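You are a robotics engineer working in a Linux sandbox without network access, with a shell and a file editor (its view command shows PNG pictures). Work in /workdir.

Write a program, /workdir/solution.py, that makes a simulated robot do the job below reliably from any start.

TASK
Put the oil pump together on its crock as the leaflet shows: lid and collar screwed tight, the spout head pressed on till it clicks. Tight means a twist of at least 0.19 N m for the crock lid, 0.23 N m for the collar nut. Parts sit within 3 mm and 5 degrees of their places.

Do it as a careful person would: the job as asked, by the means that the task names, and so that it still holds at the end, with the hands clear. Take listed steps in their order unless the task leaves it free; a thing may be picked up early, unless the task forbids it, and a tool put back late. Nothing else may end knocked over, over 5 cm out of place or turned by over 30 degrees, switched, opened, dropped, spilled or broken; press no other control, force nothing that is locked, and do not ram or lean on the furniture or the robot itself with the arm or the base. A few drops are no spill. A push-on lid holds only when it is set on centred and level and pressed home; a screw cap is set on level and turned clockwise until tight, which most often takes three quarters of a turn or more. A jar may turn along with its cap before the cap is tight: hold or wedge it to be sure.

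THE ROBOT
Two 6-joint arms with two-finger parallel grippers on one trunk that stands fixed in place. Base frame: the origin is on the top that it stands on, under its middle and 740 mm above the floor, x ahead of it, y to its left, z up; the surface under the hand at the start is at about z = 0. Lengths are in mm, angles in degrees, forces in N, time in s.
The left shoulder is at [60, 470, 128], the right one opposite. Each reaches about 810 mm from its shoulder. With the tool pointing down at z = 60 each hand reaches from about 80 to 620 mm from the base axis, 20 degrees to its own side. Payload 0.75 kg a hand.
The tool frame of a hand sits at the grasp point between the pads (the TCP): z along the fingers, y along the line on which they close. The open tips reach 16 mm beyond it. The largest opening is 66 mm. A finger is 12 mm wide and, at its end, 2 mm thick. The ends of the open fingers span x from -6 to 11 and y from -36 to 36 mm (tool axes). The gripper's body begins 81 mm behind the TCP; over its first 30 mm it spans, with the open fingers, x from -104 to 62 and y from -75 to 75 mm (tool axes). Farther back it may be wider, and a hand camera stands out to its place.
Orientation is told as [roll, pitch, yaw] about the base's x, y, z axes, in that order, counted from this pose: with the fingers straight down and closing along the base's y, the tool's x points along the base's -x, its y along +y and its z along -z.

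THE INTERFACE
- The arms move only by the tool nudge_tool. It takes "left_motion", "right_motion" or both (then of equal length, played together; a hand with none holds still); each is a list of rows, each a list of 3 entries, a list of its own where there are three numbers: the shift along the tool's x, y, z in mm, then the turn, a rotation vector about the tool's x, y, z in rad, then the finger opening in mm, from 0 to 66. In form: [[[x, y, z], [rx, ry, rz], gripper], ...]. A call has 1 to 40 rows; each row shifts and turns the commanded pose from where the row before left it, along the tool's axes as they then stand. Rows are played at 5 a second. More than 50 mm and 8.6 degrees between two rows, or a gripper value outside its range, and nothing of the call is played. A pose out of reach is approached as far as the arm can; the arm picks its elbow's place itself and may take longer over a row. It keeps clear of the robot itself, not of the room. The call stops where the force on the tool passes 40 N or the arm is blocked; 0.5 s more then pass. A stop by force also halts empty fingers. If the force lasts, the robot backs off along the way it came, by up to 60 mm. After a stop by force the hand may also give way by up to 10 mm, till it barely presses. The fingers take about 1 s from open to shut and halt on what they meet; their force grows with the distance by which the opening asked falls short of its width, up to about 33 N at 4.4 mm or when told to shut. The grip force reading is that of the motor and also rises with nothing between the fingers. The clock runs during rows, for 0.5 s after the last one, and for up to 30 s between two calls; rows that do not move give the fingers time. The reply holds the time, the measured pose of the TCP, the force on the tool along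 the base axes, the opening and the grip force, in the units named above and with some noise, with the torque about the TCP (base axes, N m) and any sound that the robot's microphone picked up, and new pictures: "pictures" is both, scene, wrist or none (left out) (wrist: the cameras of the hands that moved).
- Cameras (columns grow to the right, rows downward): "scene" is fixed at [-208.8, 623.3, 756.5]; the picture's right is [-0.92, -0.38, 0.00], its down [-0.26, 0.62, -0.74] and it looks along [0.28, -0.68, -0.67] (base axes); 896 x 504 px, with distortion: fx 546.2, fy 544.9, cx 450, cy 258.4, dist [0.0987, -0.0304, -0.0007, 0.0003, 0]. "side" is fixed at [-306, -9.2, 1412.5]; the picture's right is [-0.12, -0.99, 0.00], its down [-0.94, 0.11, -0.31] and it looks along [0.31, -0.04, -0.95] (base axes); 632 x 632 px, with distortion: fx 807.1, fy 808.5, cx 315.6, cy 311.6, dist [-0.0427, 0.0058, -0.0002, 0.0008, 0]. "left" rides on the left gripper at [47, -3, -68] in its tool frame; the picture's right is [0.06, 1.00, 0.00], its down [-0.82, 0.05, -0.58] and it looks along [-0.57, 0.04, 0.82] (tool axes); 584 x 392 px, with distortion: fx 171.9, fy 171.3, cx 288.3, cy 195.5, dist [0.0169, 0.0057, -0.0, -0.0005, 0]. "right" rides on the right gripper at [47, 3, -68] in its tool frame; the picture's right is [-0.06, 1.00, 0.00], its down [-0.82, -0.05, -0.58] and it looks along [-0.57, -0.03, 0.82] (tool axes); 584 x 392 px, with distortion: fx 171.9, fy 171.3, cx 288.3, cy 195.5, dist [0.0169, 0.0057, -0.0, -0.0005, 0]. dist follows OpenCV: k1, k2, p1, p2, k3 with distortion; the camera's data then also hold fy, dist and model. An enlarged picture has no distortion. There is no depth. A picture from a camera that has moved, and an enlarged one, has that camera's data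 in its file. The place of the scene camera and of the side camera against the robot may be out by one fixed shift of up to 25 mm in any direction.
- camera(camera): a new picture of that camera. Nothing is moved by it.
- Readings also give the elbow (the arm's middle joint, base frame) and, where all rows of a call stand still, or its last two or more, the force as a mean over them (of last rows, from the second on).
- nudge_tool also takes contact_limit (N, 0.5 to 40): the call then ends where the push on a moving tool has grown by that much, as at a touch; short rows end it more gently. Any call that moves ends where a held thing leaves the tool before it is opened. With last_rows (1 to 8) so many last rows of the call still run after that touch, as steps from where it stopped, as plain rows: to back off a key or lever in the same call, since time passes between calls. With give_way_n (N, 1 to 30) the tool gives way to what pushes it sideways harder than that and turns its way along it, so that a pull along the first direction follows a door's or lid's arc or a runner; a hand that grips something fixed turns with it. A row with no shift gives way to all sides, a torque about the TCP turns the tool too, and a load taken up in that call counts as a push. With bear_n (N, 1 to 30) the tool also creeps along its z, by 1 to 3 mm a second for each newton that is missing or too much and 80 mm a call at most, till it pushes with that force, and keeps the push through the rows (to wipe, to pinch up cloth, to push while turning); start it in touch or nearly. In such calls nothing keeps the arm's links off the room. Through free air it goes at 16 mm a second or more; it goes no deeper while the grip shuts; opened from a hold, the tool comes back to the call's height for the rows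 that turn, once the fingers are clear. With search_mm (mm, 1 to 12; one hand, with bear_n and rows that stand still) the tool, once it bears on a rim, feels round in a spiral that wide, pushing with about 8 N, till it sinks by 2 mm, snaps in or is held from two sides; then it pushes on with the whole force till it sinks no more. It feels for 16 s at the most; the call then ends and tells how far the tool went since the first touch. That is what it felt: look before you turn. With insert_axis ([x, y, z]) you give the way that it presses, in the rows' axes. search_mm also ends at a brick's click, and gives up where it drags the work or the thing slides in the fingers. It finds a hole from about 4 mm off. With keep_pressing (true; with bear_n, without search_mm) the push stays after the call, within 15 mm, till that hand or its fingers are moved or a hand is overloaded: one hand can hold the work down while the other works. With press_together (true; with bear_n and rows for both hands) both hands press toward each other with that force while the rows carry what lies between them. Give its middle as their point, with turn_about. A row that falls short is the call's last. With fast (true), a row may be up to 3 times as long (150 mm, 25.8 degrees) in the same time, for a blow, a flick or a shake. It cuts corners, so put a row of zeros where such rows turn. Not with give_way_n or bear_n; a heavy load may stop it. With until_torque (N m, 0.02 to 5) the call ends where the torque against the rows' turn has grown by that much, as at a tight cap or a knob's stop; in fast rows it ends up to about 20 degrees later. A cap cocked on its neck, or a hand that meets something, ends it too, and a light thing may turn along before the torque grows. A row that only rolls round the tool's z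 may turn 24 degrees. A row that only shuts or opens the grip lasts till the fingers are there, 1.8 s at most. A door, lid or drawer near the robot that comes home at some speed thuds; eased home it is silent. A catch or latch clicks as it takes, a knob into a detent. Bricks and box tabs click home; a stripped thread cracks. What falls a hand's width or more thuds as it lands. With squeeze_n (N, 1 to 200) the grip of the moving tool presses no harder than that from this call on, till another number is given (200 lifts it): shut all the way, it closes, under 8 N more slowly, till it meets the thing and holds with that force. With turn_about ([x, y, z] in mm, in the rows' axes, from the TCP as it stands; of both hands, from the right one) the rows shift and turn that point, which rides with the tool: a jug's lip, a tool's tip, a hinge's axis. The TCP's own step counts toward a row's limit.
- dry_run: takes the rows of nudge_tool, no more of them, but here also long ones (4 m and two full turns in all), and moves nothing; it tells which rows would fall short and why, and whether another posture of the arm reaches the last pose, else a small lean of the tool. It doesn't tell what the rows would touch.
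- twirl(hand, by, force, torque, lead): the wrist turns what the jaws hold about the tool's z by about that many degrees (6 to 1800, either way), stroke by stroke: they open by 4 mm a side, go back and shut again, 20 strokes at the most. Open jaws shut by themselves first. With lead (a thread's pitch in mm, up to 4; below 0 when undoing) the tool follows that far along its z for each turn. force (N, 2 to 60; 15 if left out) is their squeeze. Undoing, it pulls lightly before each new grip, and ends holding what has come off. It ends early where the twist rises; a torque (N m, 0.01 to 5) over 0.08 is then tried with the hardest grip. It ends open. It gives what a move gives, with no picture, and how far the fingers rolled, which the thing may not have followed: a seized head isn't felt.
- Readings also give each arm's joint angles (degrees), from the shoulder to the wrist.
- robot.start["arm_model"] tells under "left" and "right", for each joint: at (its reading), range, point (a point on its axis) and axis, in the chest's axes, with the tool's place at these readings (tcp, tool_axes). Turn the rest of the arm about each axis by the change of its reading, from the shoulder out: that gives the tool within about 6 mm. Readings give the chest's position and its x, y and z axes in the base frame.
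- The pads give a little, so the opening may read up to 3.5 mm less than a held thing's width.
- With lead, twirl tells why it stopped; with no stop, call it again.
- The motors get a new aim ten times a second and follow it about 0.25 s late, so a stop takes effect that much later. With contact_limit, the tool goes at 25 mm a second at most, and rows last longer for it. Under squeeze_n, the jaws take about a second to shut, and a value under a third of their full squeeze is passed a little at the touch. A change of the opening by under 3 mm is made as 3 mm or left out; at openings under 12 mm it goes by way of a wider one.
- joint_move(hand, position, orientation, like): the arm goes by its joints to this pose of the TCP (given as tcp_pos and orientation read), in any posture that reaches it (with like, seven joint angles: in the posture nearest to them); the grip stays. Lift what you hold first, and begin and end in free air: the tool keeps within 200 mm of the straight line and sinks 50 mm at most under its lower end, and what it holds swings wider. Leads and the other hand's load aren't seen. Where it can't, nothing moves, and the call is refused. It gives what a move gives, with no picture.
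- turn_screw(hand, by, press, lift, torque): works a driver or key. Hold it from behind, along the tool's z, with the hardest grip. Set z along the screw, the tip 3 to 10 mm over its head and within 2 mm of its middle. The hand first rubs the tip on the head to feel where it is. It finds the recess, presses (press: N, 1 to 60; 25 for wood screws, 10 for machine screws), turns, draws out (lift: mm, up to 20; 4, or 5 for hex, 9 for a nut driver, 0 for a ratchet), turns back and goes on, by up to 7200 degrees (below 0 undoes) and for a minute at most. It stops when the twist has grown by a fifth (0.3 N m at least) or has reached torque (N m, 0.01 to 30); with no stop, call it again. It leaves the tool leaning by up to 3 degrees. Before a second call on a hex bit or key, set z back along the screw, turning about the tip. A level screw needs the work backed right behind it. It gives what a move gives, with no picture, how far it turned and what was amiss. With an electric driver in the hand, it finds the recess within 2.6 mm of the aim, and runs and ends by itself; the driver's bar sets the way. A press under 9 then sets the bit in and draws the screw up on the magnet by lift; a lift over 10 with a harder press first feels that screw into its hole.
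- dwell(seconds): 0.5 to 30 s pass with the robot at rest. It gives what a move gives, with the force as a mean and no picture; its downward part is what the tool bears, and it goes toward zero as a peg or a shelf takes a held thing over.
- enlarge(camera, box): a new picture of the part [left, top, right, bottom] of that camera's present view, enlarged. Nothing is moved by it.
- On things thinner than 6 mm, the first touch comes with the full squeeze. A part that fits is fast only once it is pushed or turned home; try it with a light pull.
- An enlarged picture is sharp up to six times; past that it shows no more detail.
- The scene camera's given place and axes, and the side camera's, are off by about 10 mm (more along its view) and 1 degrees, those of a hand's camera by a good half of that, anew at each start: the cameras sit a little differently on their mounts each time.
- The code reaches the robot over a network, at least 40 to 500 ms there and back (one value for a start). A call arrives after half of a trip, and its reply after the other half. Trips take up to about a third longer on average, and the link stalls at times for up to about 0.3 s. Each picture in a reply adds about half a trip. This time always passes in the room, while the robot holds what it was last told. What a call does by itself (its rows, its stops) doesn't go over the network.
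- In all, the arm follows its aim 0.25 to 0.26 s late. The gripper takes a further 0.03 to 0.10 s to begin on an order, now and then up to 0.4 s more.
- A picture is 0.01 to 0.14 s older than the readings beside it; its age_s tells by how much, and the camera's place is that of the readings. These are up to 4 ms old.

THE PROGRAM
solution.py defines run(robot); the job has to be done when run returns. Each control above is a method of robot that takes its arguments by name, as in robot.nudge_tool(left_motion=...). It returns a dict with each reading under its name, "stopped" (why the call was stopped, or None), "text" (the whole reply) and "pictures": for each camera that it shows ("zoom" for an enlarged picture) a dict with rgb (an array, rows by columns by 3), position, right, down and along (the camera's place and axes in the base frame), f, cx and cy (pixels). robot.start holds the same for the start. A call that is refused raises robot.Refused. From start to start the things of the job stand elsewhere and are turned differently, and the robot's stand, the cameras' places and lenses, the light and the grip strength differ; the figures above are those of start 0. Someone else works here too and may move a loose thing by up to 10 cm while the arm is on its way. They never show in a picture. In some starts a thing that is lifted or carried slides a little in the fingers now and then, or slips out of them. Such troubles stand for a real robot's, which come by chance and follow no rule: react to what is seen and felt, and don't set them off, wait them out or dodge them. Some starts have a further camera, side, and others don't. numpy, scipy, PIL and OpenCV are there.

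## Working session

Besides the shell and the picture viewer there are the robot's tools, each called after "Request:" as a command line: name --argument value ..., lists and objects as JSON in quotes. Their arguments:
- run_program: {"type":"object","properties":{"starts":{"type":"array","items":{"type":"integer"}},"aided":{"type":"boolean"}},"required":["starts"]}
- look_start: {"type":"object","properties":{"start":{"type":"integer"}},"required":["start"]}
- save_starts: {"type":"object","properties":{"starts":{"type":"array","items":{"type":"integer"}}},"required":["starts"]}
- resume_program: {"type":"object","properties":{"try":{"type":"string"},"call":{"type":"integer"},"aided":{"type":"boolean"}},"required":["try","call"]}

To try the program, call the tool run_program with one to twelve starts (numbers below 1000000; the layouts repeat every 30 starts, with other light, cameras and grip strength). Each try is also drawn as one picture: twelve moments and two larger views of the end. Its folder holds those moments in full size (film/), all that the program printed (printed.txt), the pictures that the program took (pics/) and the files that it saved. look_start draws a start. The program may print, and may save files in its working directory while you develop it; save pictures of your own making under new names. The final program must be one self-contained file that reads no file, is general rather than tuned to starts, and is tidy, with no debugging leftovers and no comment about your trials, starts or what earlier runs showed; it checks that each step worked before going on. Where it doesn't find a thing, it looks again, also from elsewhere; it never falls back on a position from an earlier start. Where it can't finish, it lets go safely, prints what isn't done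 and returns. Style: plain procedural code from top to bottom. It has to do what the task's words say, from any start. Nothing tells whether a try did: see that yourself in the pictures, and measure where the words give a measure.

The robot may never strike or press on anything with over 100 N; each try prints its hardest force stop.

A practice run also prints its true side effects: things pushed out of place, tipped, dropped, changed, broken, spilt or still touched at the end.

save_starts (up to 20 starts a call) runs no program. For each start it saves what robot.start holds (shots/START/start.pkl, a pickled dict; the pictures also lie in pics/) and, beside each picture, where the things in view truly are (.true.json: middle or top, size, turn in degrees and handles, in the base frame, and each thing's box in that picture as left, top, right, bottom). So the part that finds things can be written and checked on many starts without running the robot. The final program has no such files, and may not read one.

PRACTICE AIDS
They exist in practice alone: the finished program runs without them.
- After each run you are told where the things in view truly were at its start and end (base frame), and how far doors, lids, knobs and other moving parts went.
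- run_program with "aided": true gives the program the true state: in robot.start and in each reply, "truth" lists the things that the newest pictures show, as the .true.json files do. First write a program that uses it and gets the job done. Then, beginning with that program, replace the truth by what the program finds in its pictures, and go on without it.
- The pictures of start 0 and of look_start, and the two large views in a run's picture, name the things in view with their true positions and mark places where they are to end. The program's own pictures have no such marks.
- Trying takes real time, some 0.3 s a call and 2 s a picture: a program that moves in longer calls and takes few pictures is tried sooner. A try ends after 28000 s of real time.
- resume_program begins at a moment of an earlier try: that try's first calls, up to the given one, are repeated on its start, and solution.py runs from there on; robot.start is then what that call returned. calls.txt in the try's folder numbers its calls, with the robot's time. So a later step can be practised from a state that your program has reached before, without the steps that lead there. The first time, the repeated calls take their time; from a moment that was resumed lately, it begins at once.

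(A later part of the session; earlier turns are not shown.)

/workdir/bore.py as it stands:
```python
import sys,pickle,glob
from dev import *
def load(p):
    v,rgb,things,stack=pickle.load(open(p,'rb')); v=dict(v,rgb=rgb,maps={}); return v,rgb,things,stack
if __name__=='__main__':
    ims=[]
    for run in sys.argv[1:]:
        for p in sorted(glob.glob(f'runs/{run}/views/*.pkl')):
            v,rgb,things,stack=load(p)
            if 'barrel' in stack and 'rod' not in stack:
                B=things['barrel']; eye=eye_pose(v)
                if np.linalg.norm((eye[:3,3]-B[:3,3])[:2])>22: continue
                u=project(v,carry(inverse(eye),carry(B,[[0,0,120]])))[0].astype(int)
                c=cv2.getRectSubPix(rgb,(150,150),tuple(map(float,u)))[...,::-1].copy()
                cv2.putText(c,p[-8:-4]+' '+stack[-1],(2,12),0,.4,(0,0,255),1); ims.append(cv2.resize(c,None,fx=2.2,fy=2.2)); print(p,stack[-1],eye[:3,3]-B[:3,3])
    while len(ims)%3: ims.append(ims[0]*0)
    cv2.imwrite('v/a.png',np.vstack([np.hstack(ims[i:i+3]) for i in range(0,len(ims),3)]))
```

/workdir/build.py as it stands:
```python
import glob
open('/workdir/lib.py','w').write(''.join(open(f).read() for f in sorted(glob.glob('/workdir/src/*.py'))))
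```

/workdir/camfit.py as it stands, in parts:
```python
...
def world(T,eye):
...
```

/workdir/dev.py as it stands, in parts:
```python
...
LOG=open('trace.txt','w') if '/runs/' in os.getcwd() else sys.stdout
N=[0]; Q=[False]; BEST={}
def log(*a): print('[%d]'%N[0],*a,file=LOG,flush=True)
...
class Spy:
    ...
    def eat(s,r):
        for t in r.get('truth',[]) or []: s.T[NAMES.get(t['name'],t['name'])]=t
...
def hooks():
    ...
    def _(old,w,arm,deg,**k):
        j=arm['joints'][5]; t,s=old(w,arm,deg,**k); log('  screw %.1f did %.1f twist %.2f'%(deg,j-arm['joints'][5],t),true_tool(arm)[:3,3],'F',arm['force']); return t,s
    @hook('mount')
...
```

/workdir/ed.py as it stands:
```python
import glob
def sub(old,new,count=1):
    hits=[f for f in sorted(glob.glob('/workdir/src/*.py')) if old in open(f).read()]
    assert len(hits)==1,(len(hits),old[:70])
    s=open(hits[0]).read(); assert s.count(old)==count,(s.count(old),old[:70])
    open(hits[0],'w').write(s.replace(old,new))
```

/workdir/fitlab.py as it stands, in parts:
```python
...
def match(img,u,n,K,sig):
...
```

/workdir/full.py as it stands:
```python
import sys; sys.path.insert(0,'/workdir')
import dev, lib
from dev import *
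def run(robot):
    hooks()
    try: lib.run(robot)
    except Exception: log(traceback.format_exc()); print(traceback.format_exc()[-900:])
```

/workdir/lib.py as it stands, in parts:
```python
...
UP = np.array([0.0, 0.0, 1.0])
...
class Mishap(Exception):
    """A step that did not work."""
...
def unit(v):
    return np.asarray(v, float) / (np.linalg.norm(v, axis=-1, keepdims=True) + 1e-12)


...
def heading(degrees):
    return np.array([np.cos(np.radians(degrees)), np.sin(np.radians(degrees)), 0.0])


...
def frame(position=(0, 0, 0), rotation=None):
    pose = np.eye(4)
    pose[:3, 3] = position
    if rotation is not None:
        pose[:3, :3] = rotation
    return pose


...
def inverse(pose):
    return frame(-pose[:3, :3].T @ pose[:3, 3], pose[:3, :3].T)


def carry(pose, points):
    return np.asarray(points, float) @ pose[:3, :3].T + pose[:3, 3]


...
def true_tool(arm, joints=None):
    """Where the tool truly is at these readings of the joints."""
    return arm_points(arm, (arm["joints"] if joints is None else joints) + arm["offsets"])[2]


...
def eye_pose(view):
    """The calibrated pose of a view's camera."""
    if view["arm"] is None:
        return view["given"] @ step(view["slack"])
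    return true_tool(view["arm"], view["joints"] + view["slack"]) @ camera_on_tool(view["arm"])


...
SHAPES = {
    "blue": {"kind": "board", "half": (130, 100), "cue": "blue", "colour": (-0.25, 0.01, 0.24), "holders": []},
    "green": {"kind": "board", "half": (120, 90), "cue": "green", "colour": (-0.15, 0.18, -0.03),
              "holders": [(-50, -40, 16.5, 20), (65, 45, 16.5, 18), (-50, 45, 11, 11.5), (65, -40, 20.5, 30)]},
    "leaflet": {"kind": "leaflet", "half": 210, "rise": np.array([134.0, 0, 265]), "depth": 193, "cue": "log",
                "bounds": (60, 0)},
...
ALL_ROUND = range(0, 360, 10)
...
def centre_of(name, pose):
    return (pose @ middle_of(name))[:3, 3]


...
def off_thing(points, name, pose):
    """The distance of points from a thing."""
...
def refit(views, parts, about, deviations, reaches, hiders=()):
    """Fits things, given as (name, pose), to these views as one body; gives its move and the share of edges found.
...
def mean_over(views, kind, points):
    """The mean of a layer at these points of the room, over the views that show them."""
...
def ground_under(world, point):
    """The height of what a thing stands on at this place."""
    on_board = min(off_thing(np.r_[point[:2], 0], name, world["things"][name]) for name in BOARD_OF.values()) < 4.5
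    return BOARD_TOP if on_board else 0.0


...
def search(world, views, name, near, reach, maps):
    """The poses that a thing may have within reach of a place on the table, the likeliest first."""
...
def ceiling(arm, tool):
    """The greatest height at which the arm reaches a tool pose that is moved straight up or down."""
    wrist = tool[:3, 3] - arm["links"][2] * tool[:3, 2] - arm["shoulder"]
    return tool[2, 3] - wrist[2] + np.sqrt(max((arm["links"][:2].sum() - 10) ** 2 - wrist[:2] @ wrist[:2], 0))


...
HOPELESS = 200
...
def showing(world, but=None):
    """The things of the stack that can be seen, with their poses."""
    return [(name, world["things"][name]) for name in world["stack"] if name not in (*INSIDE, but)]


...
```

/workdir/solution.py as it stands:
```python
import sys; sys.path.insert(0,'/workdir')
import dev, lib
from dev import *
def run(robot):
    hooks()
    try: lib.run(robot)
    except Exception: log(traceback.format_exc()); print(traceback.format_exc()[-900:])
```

View /workdir/v/a.png

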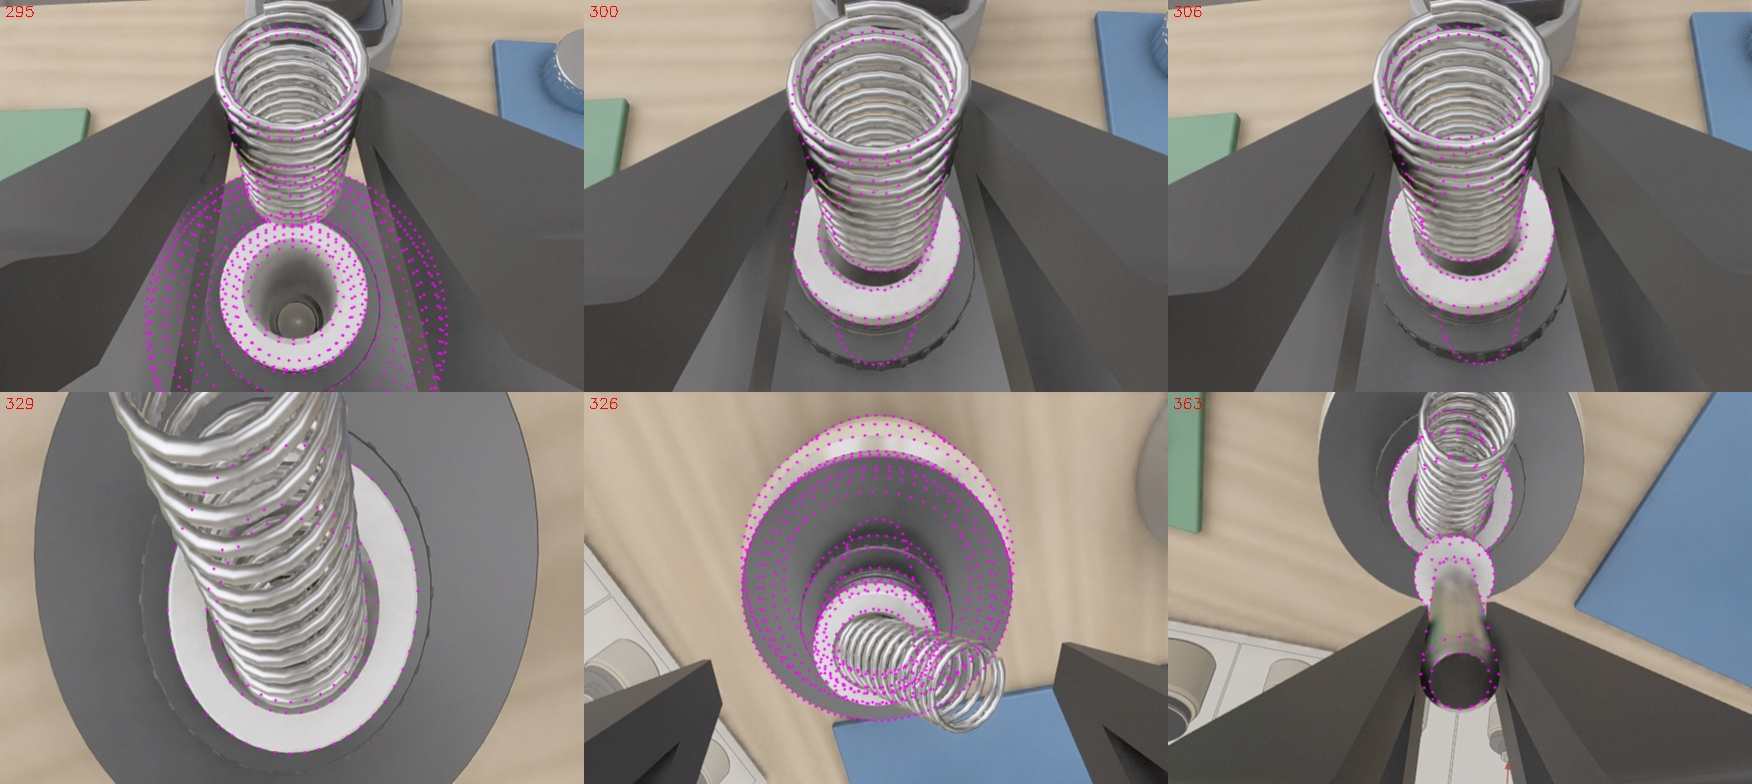

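```bash
cd /workdir && cat > t20.py <<'E'
from bore import *
import re
# in-hand spring fits from several starts along its axis
for run in sys.argv[1:]:
    part=None; ns=[]
    for l in open(f'runs/{run}/trace.txt'):
        m=re.search(r'===== (\w+)',l)
        if m: part=m[1]
        m=re.match(r'\[(\d+)\]   fit spring .* at \[(.*)\]',l)
        if m and float(m[2].split()[2])>100 and int(m[1]) not in ns: ns.append(int(m[1]))
    for n in ns[:2]:
        v,rgb,things,stack=load(f'runs/{run}/views/{n:04d}.pkl'); arm=v['arm']; tool=true_tool(arm,v['joints']); out=[]
        for s in (-10,-5,0,5,10,15):
            pose=tool@arm['load']['held']@frame(s*UP)
            c,sup=refit([v],[('spring',pose)],tool,[1,4,2,2,.5,2],[6,4,3,2,1,.5]); out.append('%.1f:%.2f'%((inverse(tool@arm['load']['held'])@c@pose)[2,3],sup))
        print(run,n,*out)
E
python t20.py 033_start14 033_start9 033_start0 033_start10 033_start2 033_start18
cat > t21.py <<'E'
from bore import *
for run in sorted(glob.glob('runs/03[23]_*')):
    for p in sorted(glob.glob(f'{run}/views/*.pkl')):
        if os.path.getsize(p)<1000: continue
        v,rgb,things,stack=load(p)
        if 'barrel' in stack and 'rod' not in stack and v['arm']['load'] is None:
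            B=things['barrel']; eye=eye_pose(v)
            if np.linalg.norm((eye[:3,3]-B[:3,3])[:2])>22: continue
            w={'things':things,'stack':stack}
            change,_=refit([v],[('barrel',B)],B,[0.01]*3+[3,3,1],[4,3,2,1],showing(w,'barrel'))
            rings=[[r*heading(d)+120*UP for d in ALL_ROUND] for r in np.arange(15.5,18.1,.5)]
            L=mean_over([v],'log',carry(change@B,rings)).mean(-1)
            print(p,stack[-1],'ptp %.2f  std %.3f p90-p5 %.2f'%(np.ptp(L),L.std(),np.percentile(L,90)-np.percentile(L,3)))
E
python t21.py
```

```text
033_start14 295 -13.0:0.73 -7.0:0.74 -1.3:0.76 3.9:0.74 2.9:0.73 -2.5:0.65
033_start14 300 -11.4:0.75 -5.0:0.77 0.7:0.78 4.3:0.77 0.5:0.71 -1.6:0.67
033_start9 295 -12.0:0.73 -8.8:0.75 -1.5:0.75 3.2:0.80 1.4:0.73 -5.2:0.68
033_start9 300 -11.9:0.70 -5.6:0.76 -0.2:0.77 4.5:0.80 2.6:0.75 -4.3:0.68
033_start0 282 -10.4:0.76 -5.2:0.80 -2.8:0.80 2.0:0.81 -2.1:0.76 9.2:0.69
033_start0 289 -14.6:0.77 -6.4:0.82 0.5:0.83 3.8:0.84 -1.4:0.76 -4.3:0.76
033_start10 295 -10.2:0.72 -4.9:0.73 -3.0:0.75 -4.9:0.65 -5.6:0.61 15.3:0.57
033_start10 302 -13.0:0.72 -8.1:0.75 0.3:0.77 -0.3:0.74 -5.7:0.65 6.4:0.59
033_start2 337 -13.0:0.63 -8.5:0.67 -0.4:0.73 -3.0:0.73 -8.2:0.63 15.6:0.60
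033_start2 345 -10.0:0.73 -8.1:0.77 -0.1:0.78 -2.4:0.77 -8.4:0.67 7.8:0.61
033_start18 303 -10.5:0.68 -8.6:0.74 -4.4:0.74 -1.1:0.73 -5.9:0.67 6.9:0.63
033_start18 313 -11.9:0.73 -7.7:0.78 -1.9:0.78 -1.6:0.72 -4.1:0.70 10.0:0.68
runs/032_start1/views/0288.pkl barrel ptp 0.11  std 0.022 p90-p5 0.06
runs/032_start1/views/0344.pkl ball ptp 0.10  std 0.021 p90-p5 0.06
runs/032_start16/views/0261.pkl barrel ptp 0.10  std 0.025 p90-p5 0.08
runs/032_start16/views/0317.pkl ball ptp 0.10  std 0.025 p90-p5 0.07
runs/032_start17/views/0482.pkl barrel ptp 0.05  std 0.010 p90-p5 0.03
runs/032_start4/views/0261.pkl barrel ptp 0.06  std 0.014 p90-p5 0.04
runs/032_start7/views/0270.pkl barrel ptp 0.04  std 0.008 p90-p5 0.03
runs/032_start7/views/0326.pkl ball ptp 0.04  std 0.008 p90-p5 0.03
runs/032_start8/views/0263.pkl barrel ptp 0.05  std 0.011 p90-p5 0.03
runs/032_start8/views/0325.pkl ball ptp 0.06  std 0.011 p90-p5 0.04
runs/033_start0/views/0257.pkl barrel ptp 5.33  std 0.940 p90-p5 2.95
runs/033_start0/views/0313.pkl ball ptp 5.36  std 1.008 p90-p5 5.35
runs/033_start10/views/0269.pkl barrel ptp 0.07  std 0.016 p90-p5 0.05
runs/033_start10/views/0327.pkl ball ptp 0.07  std 0.016 p90-p5 0.05
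runs/033_start11/views/0275.pkl barrel ptp 0.05  std 0.014 p90-p5 0.04
runs/033_start11/views/0330.pkl ball ptp 0.05  std 0.014 p90-p5 0.04
runs/033_start12/views/0272.pkl barrel ptp 0.00  std 0.001 p90-p5 0.00
runs/033_start12/views/0335.pkl ball ptp 0.02  std 0.004 p90-p5 0.01
runs/033_start14/views/0269.pkl barrel ptp 0.05  std 0.013 p90-p5 0.04
runs/033_start14/views/0329.pkl ball ptp 1.10  std 0.231 p90-p5 0.76
runs/033_start14/views/0643.pkl spring ptp 0.00  std 0.000 p90-p5 0.00
runs/033_start18/views/0277.pkl barrel ptp 0.02  std 0.005 p90-p5 0.02
runs/033_start18/views/0338.pkl ball ptp 0.03  std 0.005 p90-p5 0.02
runs/033_start2/views/0312.pkl barrel ptp 0.04  std 0.009 p90-p5 0.03
runs/033_start2/views/0368.pkl ball ptp 0.04  std 0.008 p90-p5 0.02
runs/033_start9/views/0261.pkl barrel ptp 0.05  std 0.014 p90-p5 0.04
runs/033_start9/views/0326.pkl ball ptp 0.05  std 0.013 p90-p5 0.04
```

```bash
cd /workdir && cp -r src src_bak4 && cat > e1.py <<'E'
from ed import sub
sub('''    """Fits a lying spring by the close-set glints of its turns, as its flanks only mirror the table."""
    near, steps, radius = centre_of("spring", pose), np.arange(-60, 60.1, 0.5), SHAPES["spring"]["bounds"][0]
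    grid = np.stack(np.broadcast_arrays(near[0] + steps[None], near[1] + steps[:, None], ground_under(world, near) + radius), -1)
''','''    """Fits a lying spring by the close-set glints of its turns, as its flanks only mirror the table.

    The picture is laid on a plane a little above its axis, since the side nearer the camera looms larger."""
    near, steps, radius = centre_of("spring", pose), np.arange(-60, 60.1, 0.5), SHAPES["spring"]["bounds"][0]
    height = ground_under(world, near) + radius + 5
    grid = np.stack(np.broadcast_arrays(near[0] + steps[None], near[1] + steps[:, None], height), -1)
''')
sub('''        behind = (goal - true_tool(arm) @ held)[:3, 3] @ unit(way)
        if stopped or (way[2] < 0 and behind > stride + 1 and arm["force"][2] > 8):
''','''        error = (goal - true_tool(arm) @ held)[:3, 3]
        behind, aside = error @ unit(way), np.linalg.norm(np.cross(error, unit(way)))
        if stopped or (way[2] < 0 and (max(arm["force"][2], 4) + 1.5 * behind > 16 or aside > 4.5)):
''')
sub('"spout": (185, "rod", 6)}','"spout": (185, "rod", 5)}')
sub('''        line = np.linspace(corners[0][:3, 3], corners[1][:3, 3], 20)
        if off_thing(line - hanging * UP, "leaflet", world["things"]["leaflet"]).min() > (60 if arm["load"] else 45):
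            break
''','''        line = np.linspace(corners[0][:3, 3], corners[1][:3, 3], 30) - hanging * UP
        gaps = {name: off_thing(line, name, pose).min() for name, pose in world["things"].items()}
        if gaps["leaflet"] > (60 if arm["load"] else 45) and min(gaps.values()) > 20:
            break
''')
sub('''    if spare < 4 or np.min([joints - arm["limits"][:, 0], arm["limits"][:, 1] - joints]) < 6:
        return HOPELESS
    excess = np.maximum([(joints[2] - 145) / 5, (40 - joints[4]) / 10, (25 - spare) / 10], 0)
''','''    leeway = np.min([joints - arm["limits"][:, 0], arm["limits"][:, 1] - joints], 0)
    if spare < 4 or leeway.min() < 6 or ceiling(arm, tool) < 180:
        return HOPELESS
    excess = np.maximum([(joints[2] - 145) / 5, (40 - joints[4]) / 10, (16 - leeway[4]) / 5, (25 - spare) / 10], 0)
''')
sub('''    for first in (True, False, False, False):
''','''    for first in (True, False, False, False, False):
''')
sub('''        if not first and np.linalg.norm((load["held"] - before)[:3, 3]) < 1.5:
            break
''','''        slide = np.linalg.norm((load["held"] - before)[:3, 3])
        if not first and slide < 1.5:
            break
    if slide > 4:
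        raise Mishap(f"the {name} does not keep still in the fingers")
''')
sub('''    height, radii = (12, np.arange(1, 13, 0.5)) if name == "ball" else (74, np.arange(7, 14, 0.25))
    rings = [[radius * heading(degrees) + height * UP for degrees in ALL_ROUND] for radius in radii]
    light = mean_over([view], "log", carry(change @ barrel, rings)).mean(-1)
    if name == "ball":
        return (np.median(light[:7]) - np.percentile(light[12:], 10)) / 0.4
''','''    flange = light_on_rings(view, change @ barrel, 120, np.arange(15.5, 18.5, 0.5))
    if flange[flange > 2.7].std() > 0.1:
        raise Mishap("something sticks out of the barrel")
    if name == "ball":
        light = light_on_rings(view, change @ barrel, 12, np.arange(1, 13, 0.5))
        return (np.median(light[:7]) - np.percentile(light[12:], 10)) / 0.4
    light = light_on_rings(view, change @ barrel, 74, np.arange(7, 14, 0.25))
''')
sub('''def sign_in_barrel(world, arm, name):''','''def light_on_rings(view, pose, height, radii):
    """The brightness all round some circles about a thing's axis."""
    rings = [[radius * heading(degrees) + height * UP for degrees in ALL_ROUND] for radius in radii]
    return mean_over([view], "log", carry(pose, rings)).mean(-1)


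def sign_in_barrel(world, arm, name):''')
sub('''        fits = [(*refit([view], [(name, pose)], pose, [2, 2, 4, 1, 1, 4], [4, 3, 2, 1, 0.5], showing(world)), pose)
                for pose in poses]
''','''        fits = [(*refit([view], [(name, pose)], pose, [2, 2, 4, 1, 1, 4], reaches, showing(world)), pose)
                for pose in poses for reaches in ([4, 3, 2, 1, 0.5], [1.5, 1, 0.5])]
''')
sub('support > 0.42','support > 0.5')
E
python e1.py && python build.py && cat t16.py && python - <<'E'
from bore import *
for n in (257,313):
    v,rgb,things,stack=load(f'runs/033_start0/views/{n:04d}.pkl'); B=things['barrel']; w={'things':things,'stack':stack}
    change,_=refit([v],[('barrel',B)],B,[0.01]*3+[3,3,1],[4,3,2,1],showing(w,'barrel'))
    f=light_on_rings(v,change@B,120,np.arange(15.5,18.5,.5)); print(f[[0,-1]],f[f>2.7].std())
E
```

```text
from bore import *
lib.can_reach=lambda *a:True
for f in sys.argv[1:]:
    w,T,scene,n=pickle.load(open('runs/'+f+'.pkl','rb')); name=f.split('_')[-2]; w['tried']=[]; w.setdefault('clicked',False)
    arm=arm_for(w,name,w['last seen'][name])
    for k in range(3):
        t=time.time(); o=plan_grasp(w,arm,name,0)
        if o is None: print(f,'NONE'); break
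        cam=(inverse(o['held'])@camera_on_tool(arm))[:3,3]
        print(f,arm['name'],'price %.1f'%o['price'],o['route'],'lean %.0f'%angle(o['held'][:3,2],-UP),'tilt %.0f'%angle(o['tool'][:3,2],-UP),'h',o['height'],'cam r %.0f z %.0f'%(np.hypot(*cam[:2]),cam[2]),reading_for(arm,o['tool']),'%.1fs'%(time.time()-t))
[[5.3 5.3 5.3 5.3 5.3 5.3 5.3 5.3 5.3 5.3 5.3 5.3 5.3 5.3 5.3 5.3 5.3 5.3 5.3 5.3 5.3 5.3 5.3 5.3 5.3 5.3 5.3 5.3 5.3 5.3 5.3 5.3 5.3 5.3 5.3 5.3]
 [0.  5.3 5.3 5.3 5.3 5.3 5.3 5.3 5.3 5.3 5.3 5.3 5.3 5.3 5.3 5.3 5.3 5.3 5.3 5.3 5.3 5.3 5.3 5.3 5.3 5.3 5.3 5.3 5.3 5.3 5.3 5.3 5.3 0.  0.  0. ]] 0.011352842
[[5.3 5.3 5.3 5.3 5.3 5.3 5.3 5.3 5.3 5.3 5.3 5.3 5.3 5.3 5.3 5.3 5.3 5.3 5.3 5.3 5.3 5.3 5.3 5.3 5.4 5.3 5.3 5.4 5.4 5.4 5.3 5.4 5.3 5.4 5.3 5.3]
 [0.  5.3 5.3 5.4 5.3 5.3 5.3 5.3 5.3 5.3 5.3 5.3 5.3 5.3 5.3 5.3 5.3 5.3 5.3 5.3 5.3 5.3 5.3 5.3 5.3 5.4 5.4 5.3 5.4 5.4 5.3 5.3 5.4 0.  0.  0. ]] 0.010331429
```

```bash
cd /workdir && cat > e2.py <<'E'
from ed import sub
sub('if flange[flange > 2.7].std() > 0.1:','if np.ptp(np.percentile(flange[flange > 2.7], [4, 96])) > 0.3:')
s=open('dev.py').read()
s=s.replace("""true_tool(arm)[:3,3],'F',arm['force']); return t,s""","""true_tool(arm)[:3,3],'F',arm['force'],'Tq',np.round(w['robot'].last[arm['name']+'_torque'],2).tolist())
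        if SPY[0] and 'truth' in w['robot'].last:
            w['robot'].eat(w['robot'].robot.camera(camera=arm['name'])); N[0]+=1; T=w['robot'].T; log('     yaws',*['%s %s'%(n,T[n]['yaw']) for n in('crock','lid','collar') if n in T],T['crock']['centre'][:2])
        return t,s""").replace("N=[0]; Q=[False]","N=[0]; SPY=[True]; Q=[False]")
open('dev.py','w').write(s)
E
python e2.py && python build.py && python t16.py 033_start14/w_spring_269 033_start14/w_rod_329 033_start9/$(basename $(ls runs/033_start9/w_spring* | head -1) .pkl) 033_start14/w_rod_707; grep -n "truth" -A3 runs/033_start14/calls.txt | head -5; head -5 runs/033_start14/calls.txt | cut -c1-200; cp full.py solution.py
```

```text
033_start14/w_spring_269 right price 16.6 straight lean 60 tilt 30 h 44 cam r 44 z 120 [ 62.9   9.9 127.2 -46.6  40.6  98.7] 2.4s
033_start14/w_spring_269 right price 20.6 straight lean 60 tilt 30 h 44 cam r 44 z 120 [ 62.9   9.9 127.2 -46.6  40.6  98.7] 2.5s
033_start14/w_spring_269 right price 23.2 straight lean 84 tilt 12 h 46 cam r 73 z 98 [ 46.9   8.  123.6   1.5  37.9  46.7] 2.6s
033_start14/w_rod_329 right price 4.6 straight lean 0 tilt 0 h 82 cam r 44 z 155 [ 72.1 -26.  141.3  -1.1  65.7  -1.8] 1.4s
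033_start14/w_rod_329 right price 4.7 straight lean 0 tilt 0 h 82 cam r 44 z 155 [ 71.6 -26.1 141.3  -1.1  65.8  27.8] 1.4s
033_start14/w_rod_329 right price 4.7 straight lean 0 tilt 0 h 82 cam r 44 z 155 [ 72.5 -26.1 141.3  -1.1  65.7 -31.3] 1.5s
033_start9/w_spring_261 right price 17.1 straight lean 60 tilt 30 h 44 cam r 43 z 118 [124.2   8.1 129.6 -31.1  59.5 139.3] 2.2s
033_start9/w_spring_261 right price 18.7 straight lean 48 tilt 42 h 44 cam r 27 z 126 [  69.7   12.9  129.7   39.9   65.4 -140.9] 2.3s
033_start9/w_spring_261 right price 20.3 straight lean 84 tilt 6 h 44 cam r 70 z 94 [ 92.6  -0.6 134.5   8.   45.8 -97.6] 2.3s
033_start14/w_rod_707 NONE
1 2.0 s nudge_tool
2 4.3 s nudge_tool
3 4.6 s enlarge
4 5.0 s enlarge
5 7.5 s nudge_tool
```

Request:
run_program --starts '[4,17,13,19,5,6,15,14,35,36]' --aided true

```text
start 4: the program ran to its end; ended at 819 s after 585 calls; force stops 0; side effects: none; picture: runs/034_start4/film.png
truly, at the start (base frame, mm): pump barrel middle [221.0, -374.0, 60.0], turned -91.0 degrees; valve ball middle [156.0, -167.0, 17.0], turned 74.0 degrees; pump spring middle [13.0, -139.0, 12.0], turned -99.0 degrees; piston rod middle [105.0, -264.0, 56.0], turned -93.0 degrees; crock lid middle [242.0, 137.0, 31.0], turned 15.0 degrees; collar nut middle [112.0, 138.0, 19.0], turned 173.0 degrees; spout head middle [153.0, 302.0, 25.0], turned 80.0 degrees; oil pump leaflet middle [443.0, -5.0, 133.0], turned -95.0 degrees; stoneware crock middle [187.0, -20.0, 54.0], turned -90.0 degrees; green drying board middle [157.0, -227.0, 15.0], turned -93.0 degrees; blue drying board middle [171.0, 229.0, 4.0], turned -93.0 degrees
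truly, at the end (base frame, mm): pump barrel middle [187.0, -20.0, 88.0], turned -149.0 degrees; valve ball middle [187.0, -20.0, 40.0], turned 174.0 degrees; pump spring middle [187.0, -20.0, 78.0], turned 1.0 degrees; piston rod middle [187.0, -21.0, 152.0], turned -41.0 degrees; crock lid middle [187.0, -21.0, 117.0], turned -66.0 degrees; collar nut middle [187.0, -21.0, 142.0], turned -130.0 degrees; spout head middle [157.0, -20.0, 202.0], turned -90.0 degrees; blue drying board middle [171.0, 229.0, 4.0], turned -93.0 degrees; green drying board middle [157.0, -227.0, 15.0], turned -93.0 degrees; napkin middle [362.0, -571.0, 16.0], its own corners [[402.0, -603.0, 1.0], [350.0, -662.0, 16.0], [258.0, -541.0, 1.0], [460.0, -445.0, 1.0]], 34% lying open; stoneware crock middle [187.0, -21.0, 54.0], turned -91.0 degrees; oil pump leaflet middle [443.0, -5.0, 133.0], turned -95.0 degrees
Mishap: the spring has moved.
The pump is put together.

start 17: the program ran to its end; ended at 981 s after 569 calls; force stops 0; side effects: none; picture: runs/034_start17/film.png
truly, at the start (base frame, mm): pump barrel middle [261.0, -430.0, 18.0], turned -1.0 degrees; valve ball middle [60.0, -173.0, 17.0], turned 156.0 degrees; pump spring middle [309.0, -131.0, 11.0], turned 151.0 degrees; piston rod middle [117.0, -290.0, 56.0], turned -90.0 degrees; crock lid middle [254.0, 156.0, 31.0], turned -171.0 degrees; collar nut middle [138.0, 148.0, 19.0], turned 59.0 degrees; spout head middle [224.0, 298.0, 25.0], turned -161.0 degrees; oil pump leaflet middle [434.0, -16.0, 133.0], turned -91.0 degrees; stoneware crock middle [187.0, -20.0, 54.0], turned -90.0 degrees; blue drying board middle [167.0, 220.0, 4.0], turned -90.0 degrees; green drying board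 middle [167.0, -250.0, 15.0], turned -90.0 degrees
truly, at the end (base frame, mm): pump barrel middle [187.0, -20.0, 88.0], turned 54.0 degrees; valve ball middle [187.0, -20.0, 40.0], turned 133.0 degrees; pump spring middle [187.0, -21.0, 78.0], turned 134.0 degrees; piston rod middle [187.0, -21.0, 152.0], turned -134.0 degrees; crock lid middle [187.0, -21.0, 117.0], turned 98.0 degrees; collar nut middle [187.0, -21.0, 142.0], turned 102.0 degrees; spout head middle [158.0, -21.0, 202.0], turned -90.0 degrees; green drying board middle [167.0, -250.0, 15.0], turned -90.0 degrees; blue drying board middle [167.0, 220.0, 4.0], turned -90.0 degrees; stoneware crock middle [187.0, -21.0, 54.0], turned -91.0 degrees; napkin middle [362.0, -571.0, 16.0], its own corners [[403.0, -603.0, 1.0], [351.0, -662.0, 16.0], [257.0, -541.0, 1.0], [460.0, -445.0, 1.0]], 34% lying open; oil pump leaflet middle [434.0, -16.0, 133.0], turned -91.0 degrees
The pump is put together.

start 13: the program ran to its end; ended at 924 s after 602 calls; force stops 0; side effects: none; picture: runs/034_start13/film.png
truly, at the start (base frame, mm): pump barrel middle [14.0, -246.0, 60.0], turned 82.0 degrees; valve ball middle [98.0, -168.0, 17.0], turned -136.0 degrees; pump spring middle [249.0, -182.0, 34.0], turned -36.0 degrees; piston rod middle [117.0, -290.0, 56.0], turned -90.0 degrees; crock lid middle [227.0, 220.0, 31.0], turned -90.0 degrees; collar nut middle [268.0, 108.0, 17.0], turned -64.0 degrees; spout head middle [127.0, 320.0, 25.0], turned -93.0 degrees; oil pump leaflet middle [422.0, 4.0, 133.0], turned -88.0 degrees; stoneware crock middle [187.0, -20.0, 54.0], turned -90.0 degrees; blue drying board middle [167.0, 220.0, 4.0], turned -90.0 degrees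; green drying board middle [167.0, -250.0, 15.0], turned -90.0 degrees
truly, at the end (base frame, mm): pump barrel middle [188.0, -23.0, 88.0], turned -48.0 degrees; valve ball middle [188.0, -23.0, 40.0], turned -178.0 degrees; pump spring middle [188.0, -23.0, 78.0], turned -16.0 degrees; piston rod middle [188.0, -23.0, 152.0], turned -150.0 degrees; crock lid middle [188.0, -22.0, 117.0], turned -57.0 degrees; collar nut middle [188.0, -22.0, 142.0], turned -127.0 degrees; spout head middle [159.0, -22.0, 202.0], turned -92.0 degrees; green drying board middle [167.0, -252.0, 15.0], turned -90.0 degrees; blue drying board middle [167.0, 220.0, 4.0], turned -90.0 degrees; stoneware crock middle [188.0, -22.0, 54.0], turned -92.0 degrees; napkin middle [362.0, -571.0, 16.0], its own corners [[402.0, -603.0, 1.0], [350.0, -662.0, 16.0], [258.0, -541.0, 1.0], [460.0, -445.0, 1.0]], 34% lying open; oil pump leaflet middle [422.0, 4.0, 133.0], turned -88.0 degrees
The pump is put together.

start 19: the program ran to its end; ended at 1077 s after 658 calls; force stops 0; side effects: none; picture: runs/034_start19/film.png
truly, at the start (base frame, mm): pump barrel middle [232.0, -375.0, 60.0], turned 166.0 degrees; valve ball middle [93.0, -175.0, 17.0], turned -179.0 degrees; pump spring middle [276.0, -163.0, 34.0], turned -64.0 degrees; piston rod middle [117.0, -290.0, 56.0], turned -90.0 degrees; crock lid middle [223.0, 222.0, 31.0], turned -96.0 degrees; collar nut middle [89.0, 148.0, 19.0], turned 175.0 degrees; spout head middle [216.0, 316.0, 25.0], turned -103.0 degrees; oil pump leaflet middle [437.0, -110.0, 133.0], turned -86.0 degrees; stoneware crock middle [187.0, -20.0, 54.0], turned -90.0 degrees; blue drying board middle [164.0, 228.0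, 4.0], turned -96.0 degrees; green drying board middle [167.0, -250.0, 15.0], turned -90.0 degrees
truly, at the end (base frame, mm): pump barrel middle [187.0, -20.0, 88.0], turned 104.0 degrees; valve ball middle [187.0, -20.0, 40.0], turned 7.0 degrees; pump spring middle [186.0, -20.0, 78.0], turned -47.0 degrees; piston rod middle [187.0, -20.0, 152.0], turned -162.0 degrees; crock lid middle [187.0, -20.0, 117.0], turned 162.0 degrees; collar nut middle [187.0, -20.0, 142.0], turned -140.0 degrees; spout head middle [157.0, -19.0, 202.0], turned -92.0 degrees; green drying board middle [164.0, -250.0, 15.0], turned -90.0 degrees; blue drying board middle [164.0, 228.0, 4.0], turned -96.0 degrees; oil pump leaflet middle [437.0, -110.0, 133.0], turned -86.0 degrees; stoneware crock middle [187.0, -20.0, 54.0], turned -97.0 degrees; napkin middle [362.0, -571.0, 16.0], its own corners [[402.0, -603.0, 1.0], [350.0, -662.0, 16.0], [258.0, -541.0, 1.0], [460.0, -445.0, 1.0]], 34% lying open
Mishap: the lid is no longer where it was.
The spout caught on its way in; aiming again.
The spout caught on its way in; aiming again.
The pump is put together.

start 5: the program ran to its end; ended at 570 s after 424 calls; force stops 0; side effects: none; picture: runs/034_start5/film.png
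truly, at the start (base frame, mm): pump barrel middle [27.0, -328.0, 68.0], turned 167.0 degrees; valve ball middle [15.0, -154.0, 9.0], turned 102.0 degrees; pump spring middle [237.0, -151.0, 26.0], turned 72.0 degrees; piston rod middle [79.0, -298.0, 56.0], turned -92.0 degrees; crock lid middle [177.0, 220.0, 31.0], turned -90.0 degrees; collar nut middle [218.0, 107.0, 17.0], turned 53.0 degrees; spout head middle [6.0, 273.0, 25.0], turned -113.0 degrees; oil pump leaflet middle [378.0, 11.0, 133.0], turned -90.0 degrees; stoneware crock middle [137.0, -20.0, 54.0], turned -90.0 degrees; green drying board middle [130.0, -260.0, 15.0], turned -92.0 degrees; blue drying board middle [117.0, 220.0, 4.0], turned -90.0 degrees
truly, at the end (base frame, mm): pump barrel middle [123.0, -23.0, 88.0], turned -125.0 degrees; valve ball middle [123.0, -23.0, 40.0], turned 104.0 degrees; pump spring middle [156.0, 59.0, 26.0], turned -59.0 degrees; piston rod middle [79.0, -298.0, 56.0], turned -92.0 degrees; crock lid middle [123.0, -22.0, 117.0], turned -38.0 degrees; collar nut middle [218.0, 107.0, 17.0], turned 53.0 degrees; spout head middle [6.0, 273.0, 25.0], turned -113.0 degrees; green drying board middle [130.0, -260.0, 15.0], turned -92.0 degrees; blue drying board middle [117.0, 220.0, 4.0], turned -90.0 degrees; napkin middle [312.0, -571.0, 16.0], its own corners [[352.0, -603.0, 1.0], [300.0, -662.0, 16.0], [208.0, -541.0, 1.0], [410.0, -445.0, 1.0]], 34% lying open; stoneware crock middle [123.0, -22.0, 54.0], turned -76.0 degrees; oil pump leaflet middle [378.0, 11.0, 133.0], turned -90.0 degrees
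Mishap: the spring did not stay where it was put.
Mishap: something is in the way of the fingers at the spring.
Mishap: something is in the way of the fingers at the spring.
Mishap: something is in the way of the fingers at the spring.
Mishap: something is in the way of the fingers at the spring.
Mishap: something is in the way of the fingers at the spring.
Not done: spring, rod, collar, spout.

start 6: the program ran to its end; ended at 842 s after 584 calls; force stops 0; side effects: none; picture: runs/034_start6/film.png
truly, at the start (base frame, mm): pump barrel middle [-23.0, -339.0, 15.0], turned -84.0 degrees; valve ball middle [136.0, -155.0, 9.0], turned -104.0 degrees; pump spring middle [63.0, -150.0, 11.0], turned 7.0 degrees; piston rod middle [115.0, -307.0, 56.0], turned -84.0 degrees; crock lid middle [175.0, 123.0, 30.0], turned 108.0 degrees; collar nut middle [82.0, 238.0, 19.0], turned -81.0 degrees; spout head middle [228.0, 364.0, 17.0], turned 72.0 degrees; oil pump leaflet middle [436.0, -57.0, 133.0], turned -89.0 degrees; stoneware crock middle [187.0, -20.0, 54.0], turned -90.0 degrees; green drying board middle [160.0, -262.0, 15.0], turned -84.0 degrees; blue drying board middle [125.0, 227.0, 4.0], turned -86.0 degrees
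truly, at the end (base frame, mm): pump barrel middle [189.0, -21.0, 88.0], turned -148.0 degrees; valve ball middle [189.0, -21.0, 40.0], turned 35.0 degrees; pump spring middle [190.0, -21.0, 78.0], turned -119.0 degrees; piston rod middle [189.0, -21.0, 152.0], turned -24.0 degrees; crock lid middle [189.0, -21.0, 117.0], turned 44.0 degrees; collar nut middle [189.0, -21.0, 142.0], turned -164.0 degrees; spout head middle [159.0, -21.0, 201.0], turned -91.0 degrees; green drying board middle [160.0, -263.0, 15.0], turned -84.0 degrees; blue drying board middle [125.0, 227.0, 4.0], turned -86.0 degrees; stoneware crock middle [189.0, -21.0, 54.0], turned -94.0 degrees; oil pump leaflet middle [436.0, -57.0, 133.0], turned -89.0 degrees; napkin middle [362.0, -571.0, 16.0], its own corners [[402.0, -603.0, 1.0], [350.0, -662.0, 16.0], [258.0, -541.0, 1.0], [460.0, -445.0, 1.0]], 34% lying open
The pump is put together.

start 15: the program ran to its end; ended at 851 s after 600 calls; force stops 0; side effects: none; picture: runs/034_start15/film.png
truly, at the start (base frame, mm): pump barrel middle [270.0, -368.0, 60.0], turned -165.0 degrees; valve ball middle [74.0, -178.0, 17.0], turned -29.0 degrees; pump spring middle [232.0, -205.0, 34.0], turned -90.0 degrees; piston rod middle [117.0, -290.0, 56.0], turned -90.0 degrees; crock lid middle [213.0, 167.0, 31.0], turned 19.0 degrees; collar nut middle [32.0, 178.0, 17.0], turned -153.0 degrees; spout head middle [2.0, 305.0, 15.0], turned -131.0 degrees; oil pump leaflet middle [439.0, -17.0, 133.0], turned -95.0 degrees; stoneware crock middle [187.0, -20.0, 54.0], turned -90.0 degrees; green drying board middle [167.0, -250.0, 15.0], turned -90.0 degrees; blue drying board middle [169.0, 221.0, 4.0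], turned -86.0 degrees
truly, at the end (base frame, mm): pump barrel middle [192.0, -22.0, 88.0], turned -37.0 degrees; valve ball middle [192.0, -22.0, 40.0], turned 22.0 degrees; pump spring middle [193.0, -21.0, 78.0], turned -71.0 degrees; piston rod middle [192.0, -22.0, 152.0], turned -51.0 degrees; crock lid middle [192.0, -22.0, 117.0], turned -92.0 degrees; collar nut middle [192.0, -22.0, 142.0], turned -11.0 degrees; spout head middle [162.0, -22.0, 201.0], turned -90.0 degrees; green drying board middle [166.0, -251.0, 15.0], turned -90.0 degrees; blue drying board middle [169.0, 221.0, 4.0], turned -86.0 degrees; stoneware crock middle [192.0, -22.0, 54.0], turned -95.0 degrees; napkin middle [362.0, -571.0, 16.0], its own corners [[403.0, -603.0, 1.0], [351.0, -662.0, 16.0], [258.0, -541.0, 1.0], [460.0, -445.0, 1.0]], 34% lying open; oil pump leaflet middle [439.0, -17.0, 133.0], turned -95.0 degrees
The pump is put together.

start 14: the program ran to its end; ended at 1019 s after 636 calls; force stops 0; side effects: none; picture: runs/034_start14/film.png
truly, at the start (base frame, mm): pump barrel middle [273.0, -375.0, 60.0], turned 162.0 degrees; valve ball middle [78.0, -164.0, 17.0], turned -100.0 degrees; pump spring middle [324.0, -202.0, 12.0], turned -95.0 degrees; piston rod middle [117.0, -290.0, 56.0], turned -90.0 degrees; crock lid middle [178.0, 126.0, 31.0], turned 6.0 degrees; collar nut middle [41.0, 167.0, 19.0], turned -179.0 degrees; spout head middle [57.0, 284.0, 25.0], turned 106.0 degrees; oil pump leaflet middle [445.0, -79.0, 133.0], turned -85.0 degrees; stoneware crock middle [187.0, -20.0, 54.0], turned -90.0 degrees; blue drying board middle [145.0, 203.0, 4.0], turned -97.0 degrees; napkin middle [362.0, -571.0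, 16.0], its own corners [[402.0, -603.0, 1.0], [350.0, -662.0, 16.0], [258.0, -541.0, 1.0], [460.0, -445.0, 1.0]], 34% lying open; green drying board middle [167.0, -250.0, 15.0], turned -90.0 degrees
truly, at the end (base frame, mm): pump barrel middle [193.0, -22.0, 88.0], turned 104.0 degrees; valve ball middle [193.0, -22.0, 40.0], turned -117.0 degrees; pump spring middle [192.0, -22.0, 78.0], turned 174.0 degrees; piston rod middle [192.0, -22.0, 152.0], turned -159.0 degrees; crock lid middle [192.0, -23.0, 117.0], turned 39.0 degrees; collar nut middle [192.0, -23.0, 142.0], turned -103.0 degrees; spout head middle [162.0, -22.0, 202.0], turned -91.0 degrees; green drying board middle [167.0, -250.0, 15.0], turned -90.0 degrees; blue drying board middle [145.0, 203.0, 4.0], turned -97.0 degrees; oil pump leaflet middle [445.0, -79.0, 133.0], turned -85.0 degrees; stoneware crock middle [192.0, -23.0, 54.0], turned -97.0 degrees; napkin middle [362.0, -571.0, 16.0], its own corners [[402.0, -603.0, 1.0], [350.0, -662.0, 16.0], [258.0, -541.0, 1.0], [460.0, -445.0, 1.0]], 34% lying open
Mishap: the lid slipped out of the fingers.
The pump is put together.

start 35: the program ran to its end; ended at 552 s after 371 calls; force stops 0; side effects: none; picture: runs/034_start35/film.png
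truly, at the start (base frame, mm): pump barrel middle [27.0, -328.0, 68.0], turned 167.0 degrees; valve ball middle [15.0, -154.0, 9.0], turned 102.0 degrees; pump spring middle [237.0, -151.0, 26.0], turned 72.0 degrees; piston rod middle [79.0, -298.0, 56.0], turned -92.0 degrees; crock lid middle [177.0, 220.0, 31.0], turned -90.0 degrees; collar nut middle [218.0, 107.0, 17.0], turned 53.0 degrees; spout head middle [5.0, 273.0, 25.0], turned -113.0 degrees; oil pump leaflet middle [378.0, 11.0, 133.0], turned -90.0 degrees; stoneware crock middle [137.0, -20.0, 54.0], turned -90.0 degrees; green drying board middle [130.0, -260.0, 15.0], turned -92.0 degrees; blue drying board middle [117.0, 220.0, 4.0], turned -90.0 degrees
truly, at the end (base frame, mm): pump barrel middle [138.0, -21.0, 88.0], turned -128.0 degrees; valve ball middle [138.0, -21.0, 40.0], turned 92.0 degrees; pump spring middle [144.0, -12.0, 165.0], turned 85.0 degrees; piston rod middle [79.0, -298.0, 56.0], turned -92.0 degrees; crock lid middle [138.0, -21.0, 117.0], turned -39.0 degrees; collar nut middle [218.0, 107.0, 17.0], turned 53.0 degrees; spout head middle [5.0, 273.0, 25.0], turned -113.0 degrees; green drying board middle [130.0, -260.0, 15.0], turned -92.0 degrees; blue drying board middle [117.0, 220.0, 4.0], turned -90.0 degrees; napkin middle [312.0, -571.0, 16.0], its own corners [[353.0, -603.0, 1.0], [301.0, -662.0, 16.0], [208.0, -541.0, 1.0], [410.0, -445.0, 1.0]], 34% lying open; stoneware crock middle [138.0, -21.0, 54.0], turned -91.0 degrees; oil pump leaflet middle [378.0, 11.0, 133.0], turned -90.0 degrees
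Mishap: something sticks out of the barrel.
Mishap: something sticks out of the barrel.
Mishap: something sticks out of the barrel.
Mishap: something sticks out of the barrel.
Mishap: something sticks out of the barrel.
Mishap: something sticks out of the barrel.
Not done: spring, rod, collar, spout.

start 36: the program ran to its end; ended at 964 s after 691 calls; force stops 1, the hardest at 40 N; side effects: none; picture: runs/034_start36/film.png
truly, at the start (base frame, mm): pump barrel middle [-23.0, -339.0, 15.0], turned -84.0 degrees; valve ball middle [136.0, -155.0, 9.0], turned -104.0 degrees; pump spring middle [63.0, -150.0, 11.0], turned 7.0 degrees; piston rod middle [115.0, -307.0, 56.0], turned -84.0 degrees; crock lid middle [175.0, 123.0, 30.0], turned 108.0 degrees; collar nut middle [82.0, 238.0, 19.0], turned -81.0 degrees; spout head middle [228.0, 364.0, 17.0], turned 72.0 degrees; oil pump leaflet middle [436.0, -57.0, 133.0], turned -89.0 degrees; stoneware crock middle [187.0, -20.0, 54.0], turned -90.0 degrees; green drying board middle [161.0, -262.0, 15.0], turned -84.0 degrees; blue drying board middle [125.0, 227.0, 4.0], turned -86.0 degrees
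truly, at the end (base frame, mm): pump barrel middle [188.0, -19.0, 88.0], turned -156.0 degrees; valve ball middle [188.0, -19.0, 40.0], turned 31.0 degrees; pump spring middle [189.0, -18.0, 78.0], turned -96.0 degrees; piston rod middle [189.0, -19.0, 152.0], turned -26.0 degrees; crock lid middle [188.0, -19.0, 117.0], turned 50.0 degrees; collar nut middle [188.0, -19.0, 142.0], turned -13.0 degrees; spout head middle [158.0, -19.0, 201.0], turned -90.0 degrees; green drying board middle [160.0, -262.0, 15.0], turned -84.0 degrees; blue drying board middle [125.0, 227.0, 4.0], turned -86.0 degrees; stoneware crock middle [188.0, -19.0, 54.0], turned -92.0 degrees; oil pump leaflet middle [436.0, -57.0, 133.0], turned -89.0 degrees; napkin middle [362.0, -571.0, 16.0], its own corners [[403.0, -603.0, 1.0], [351.0, -662.0, 16.0], [258.0, -541.0, 1.0], [460.0, -445.0, 1.0]], 34% lying open
Mishap: the collar slipped out of the fingers.
The spout caught on its way in; aiming again.
The pump is put together.
```

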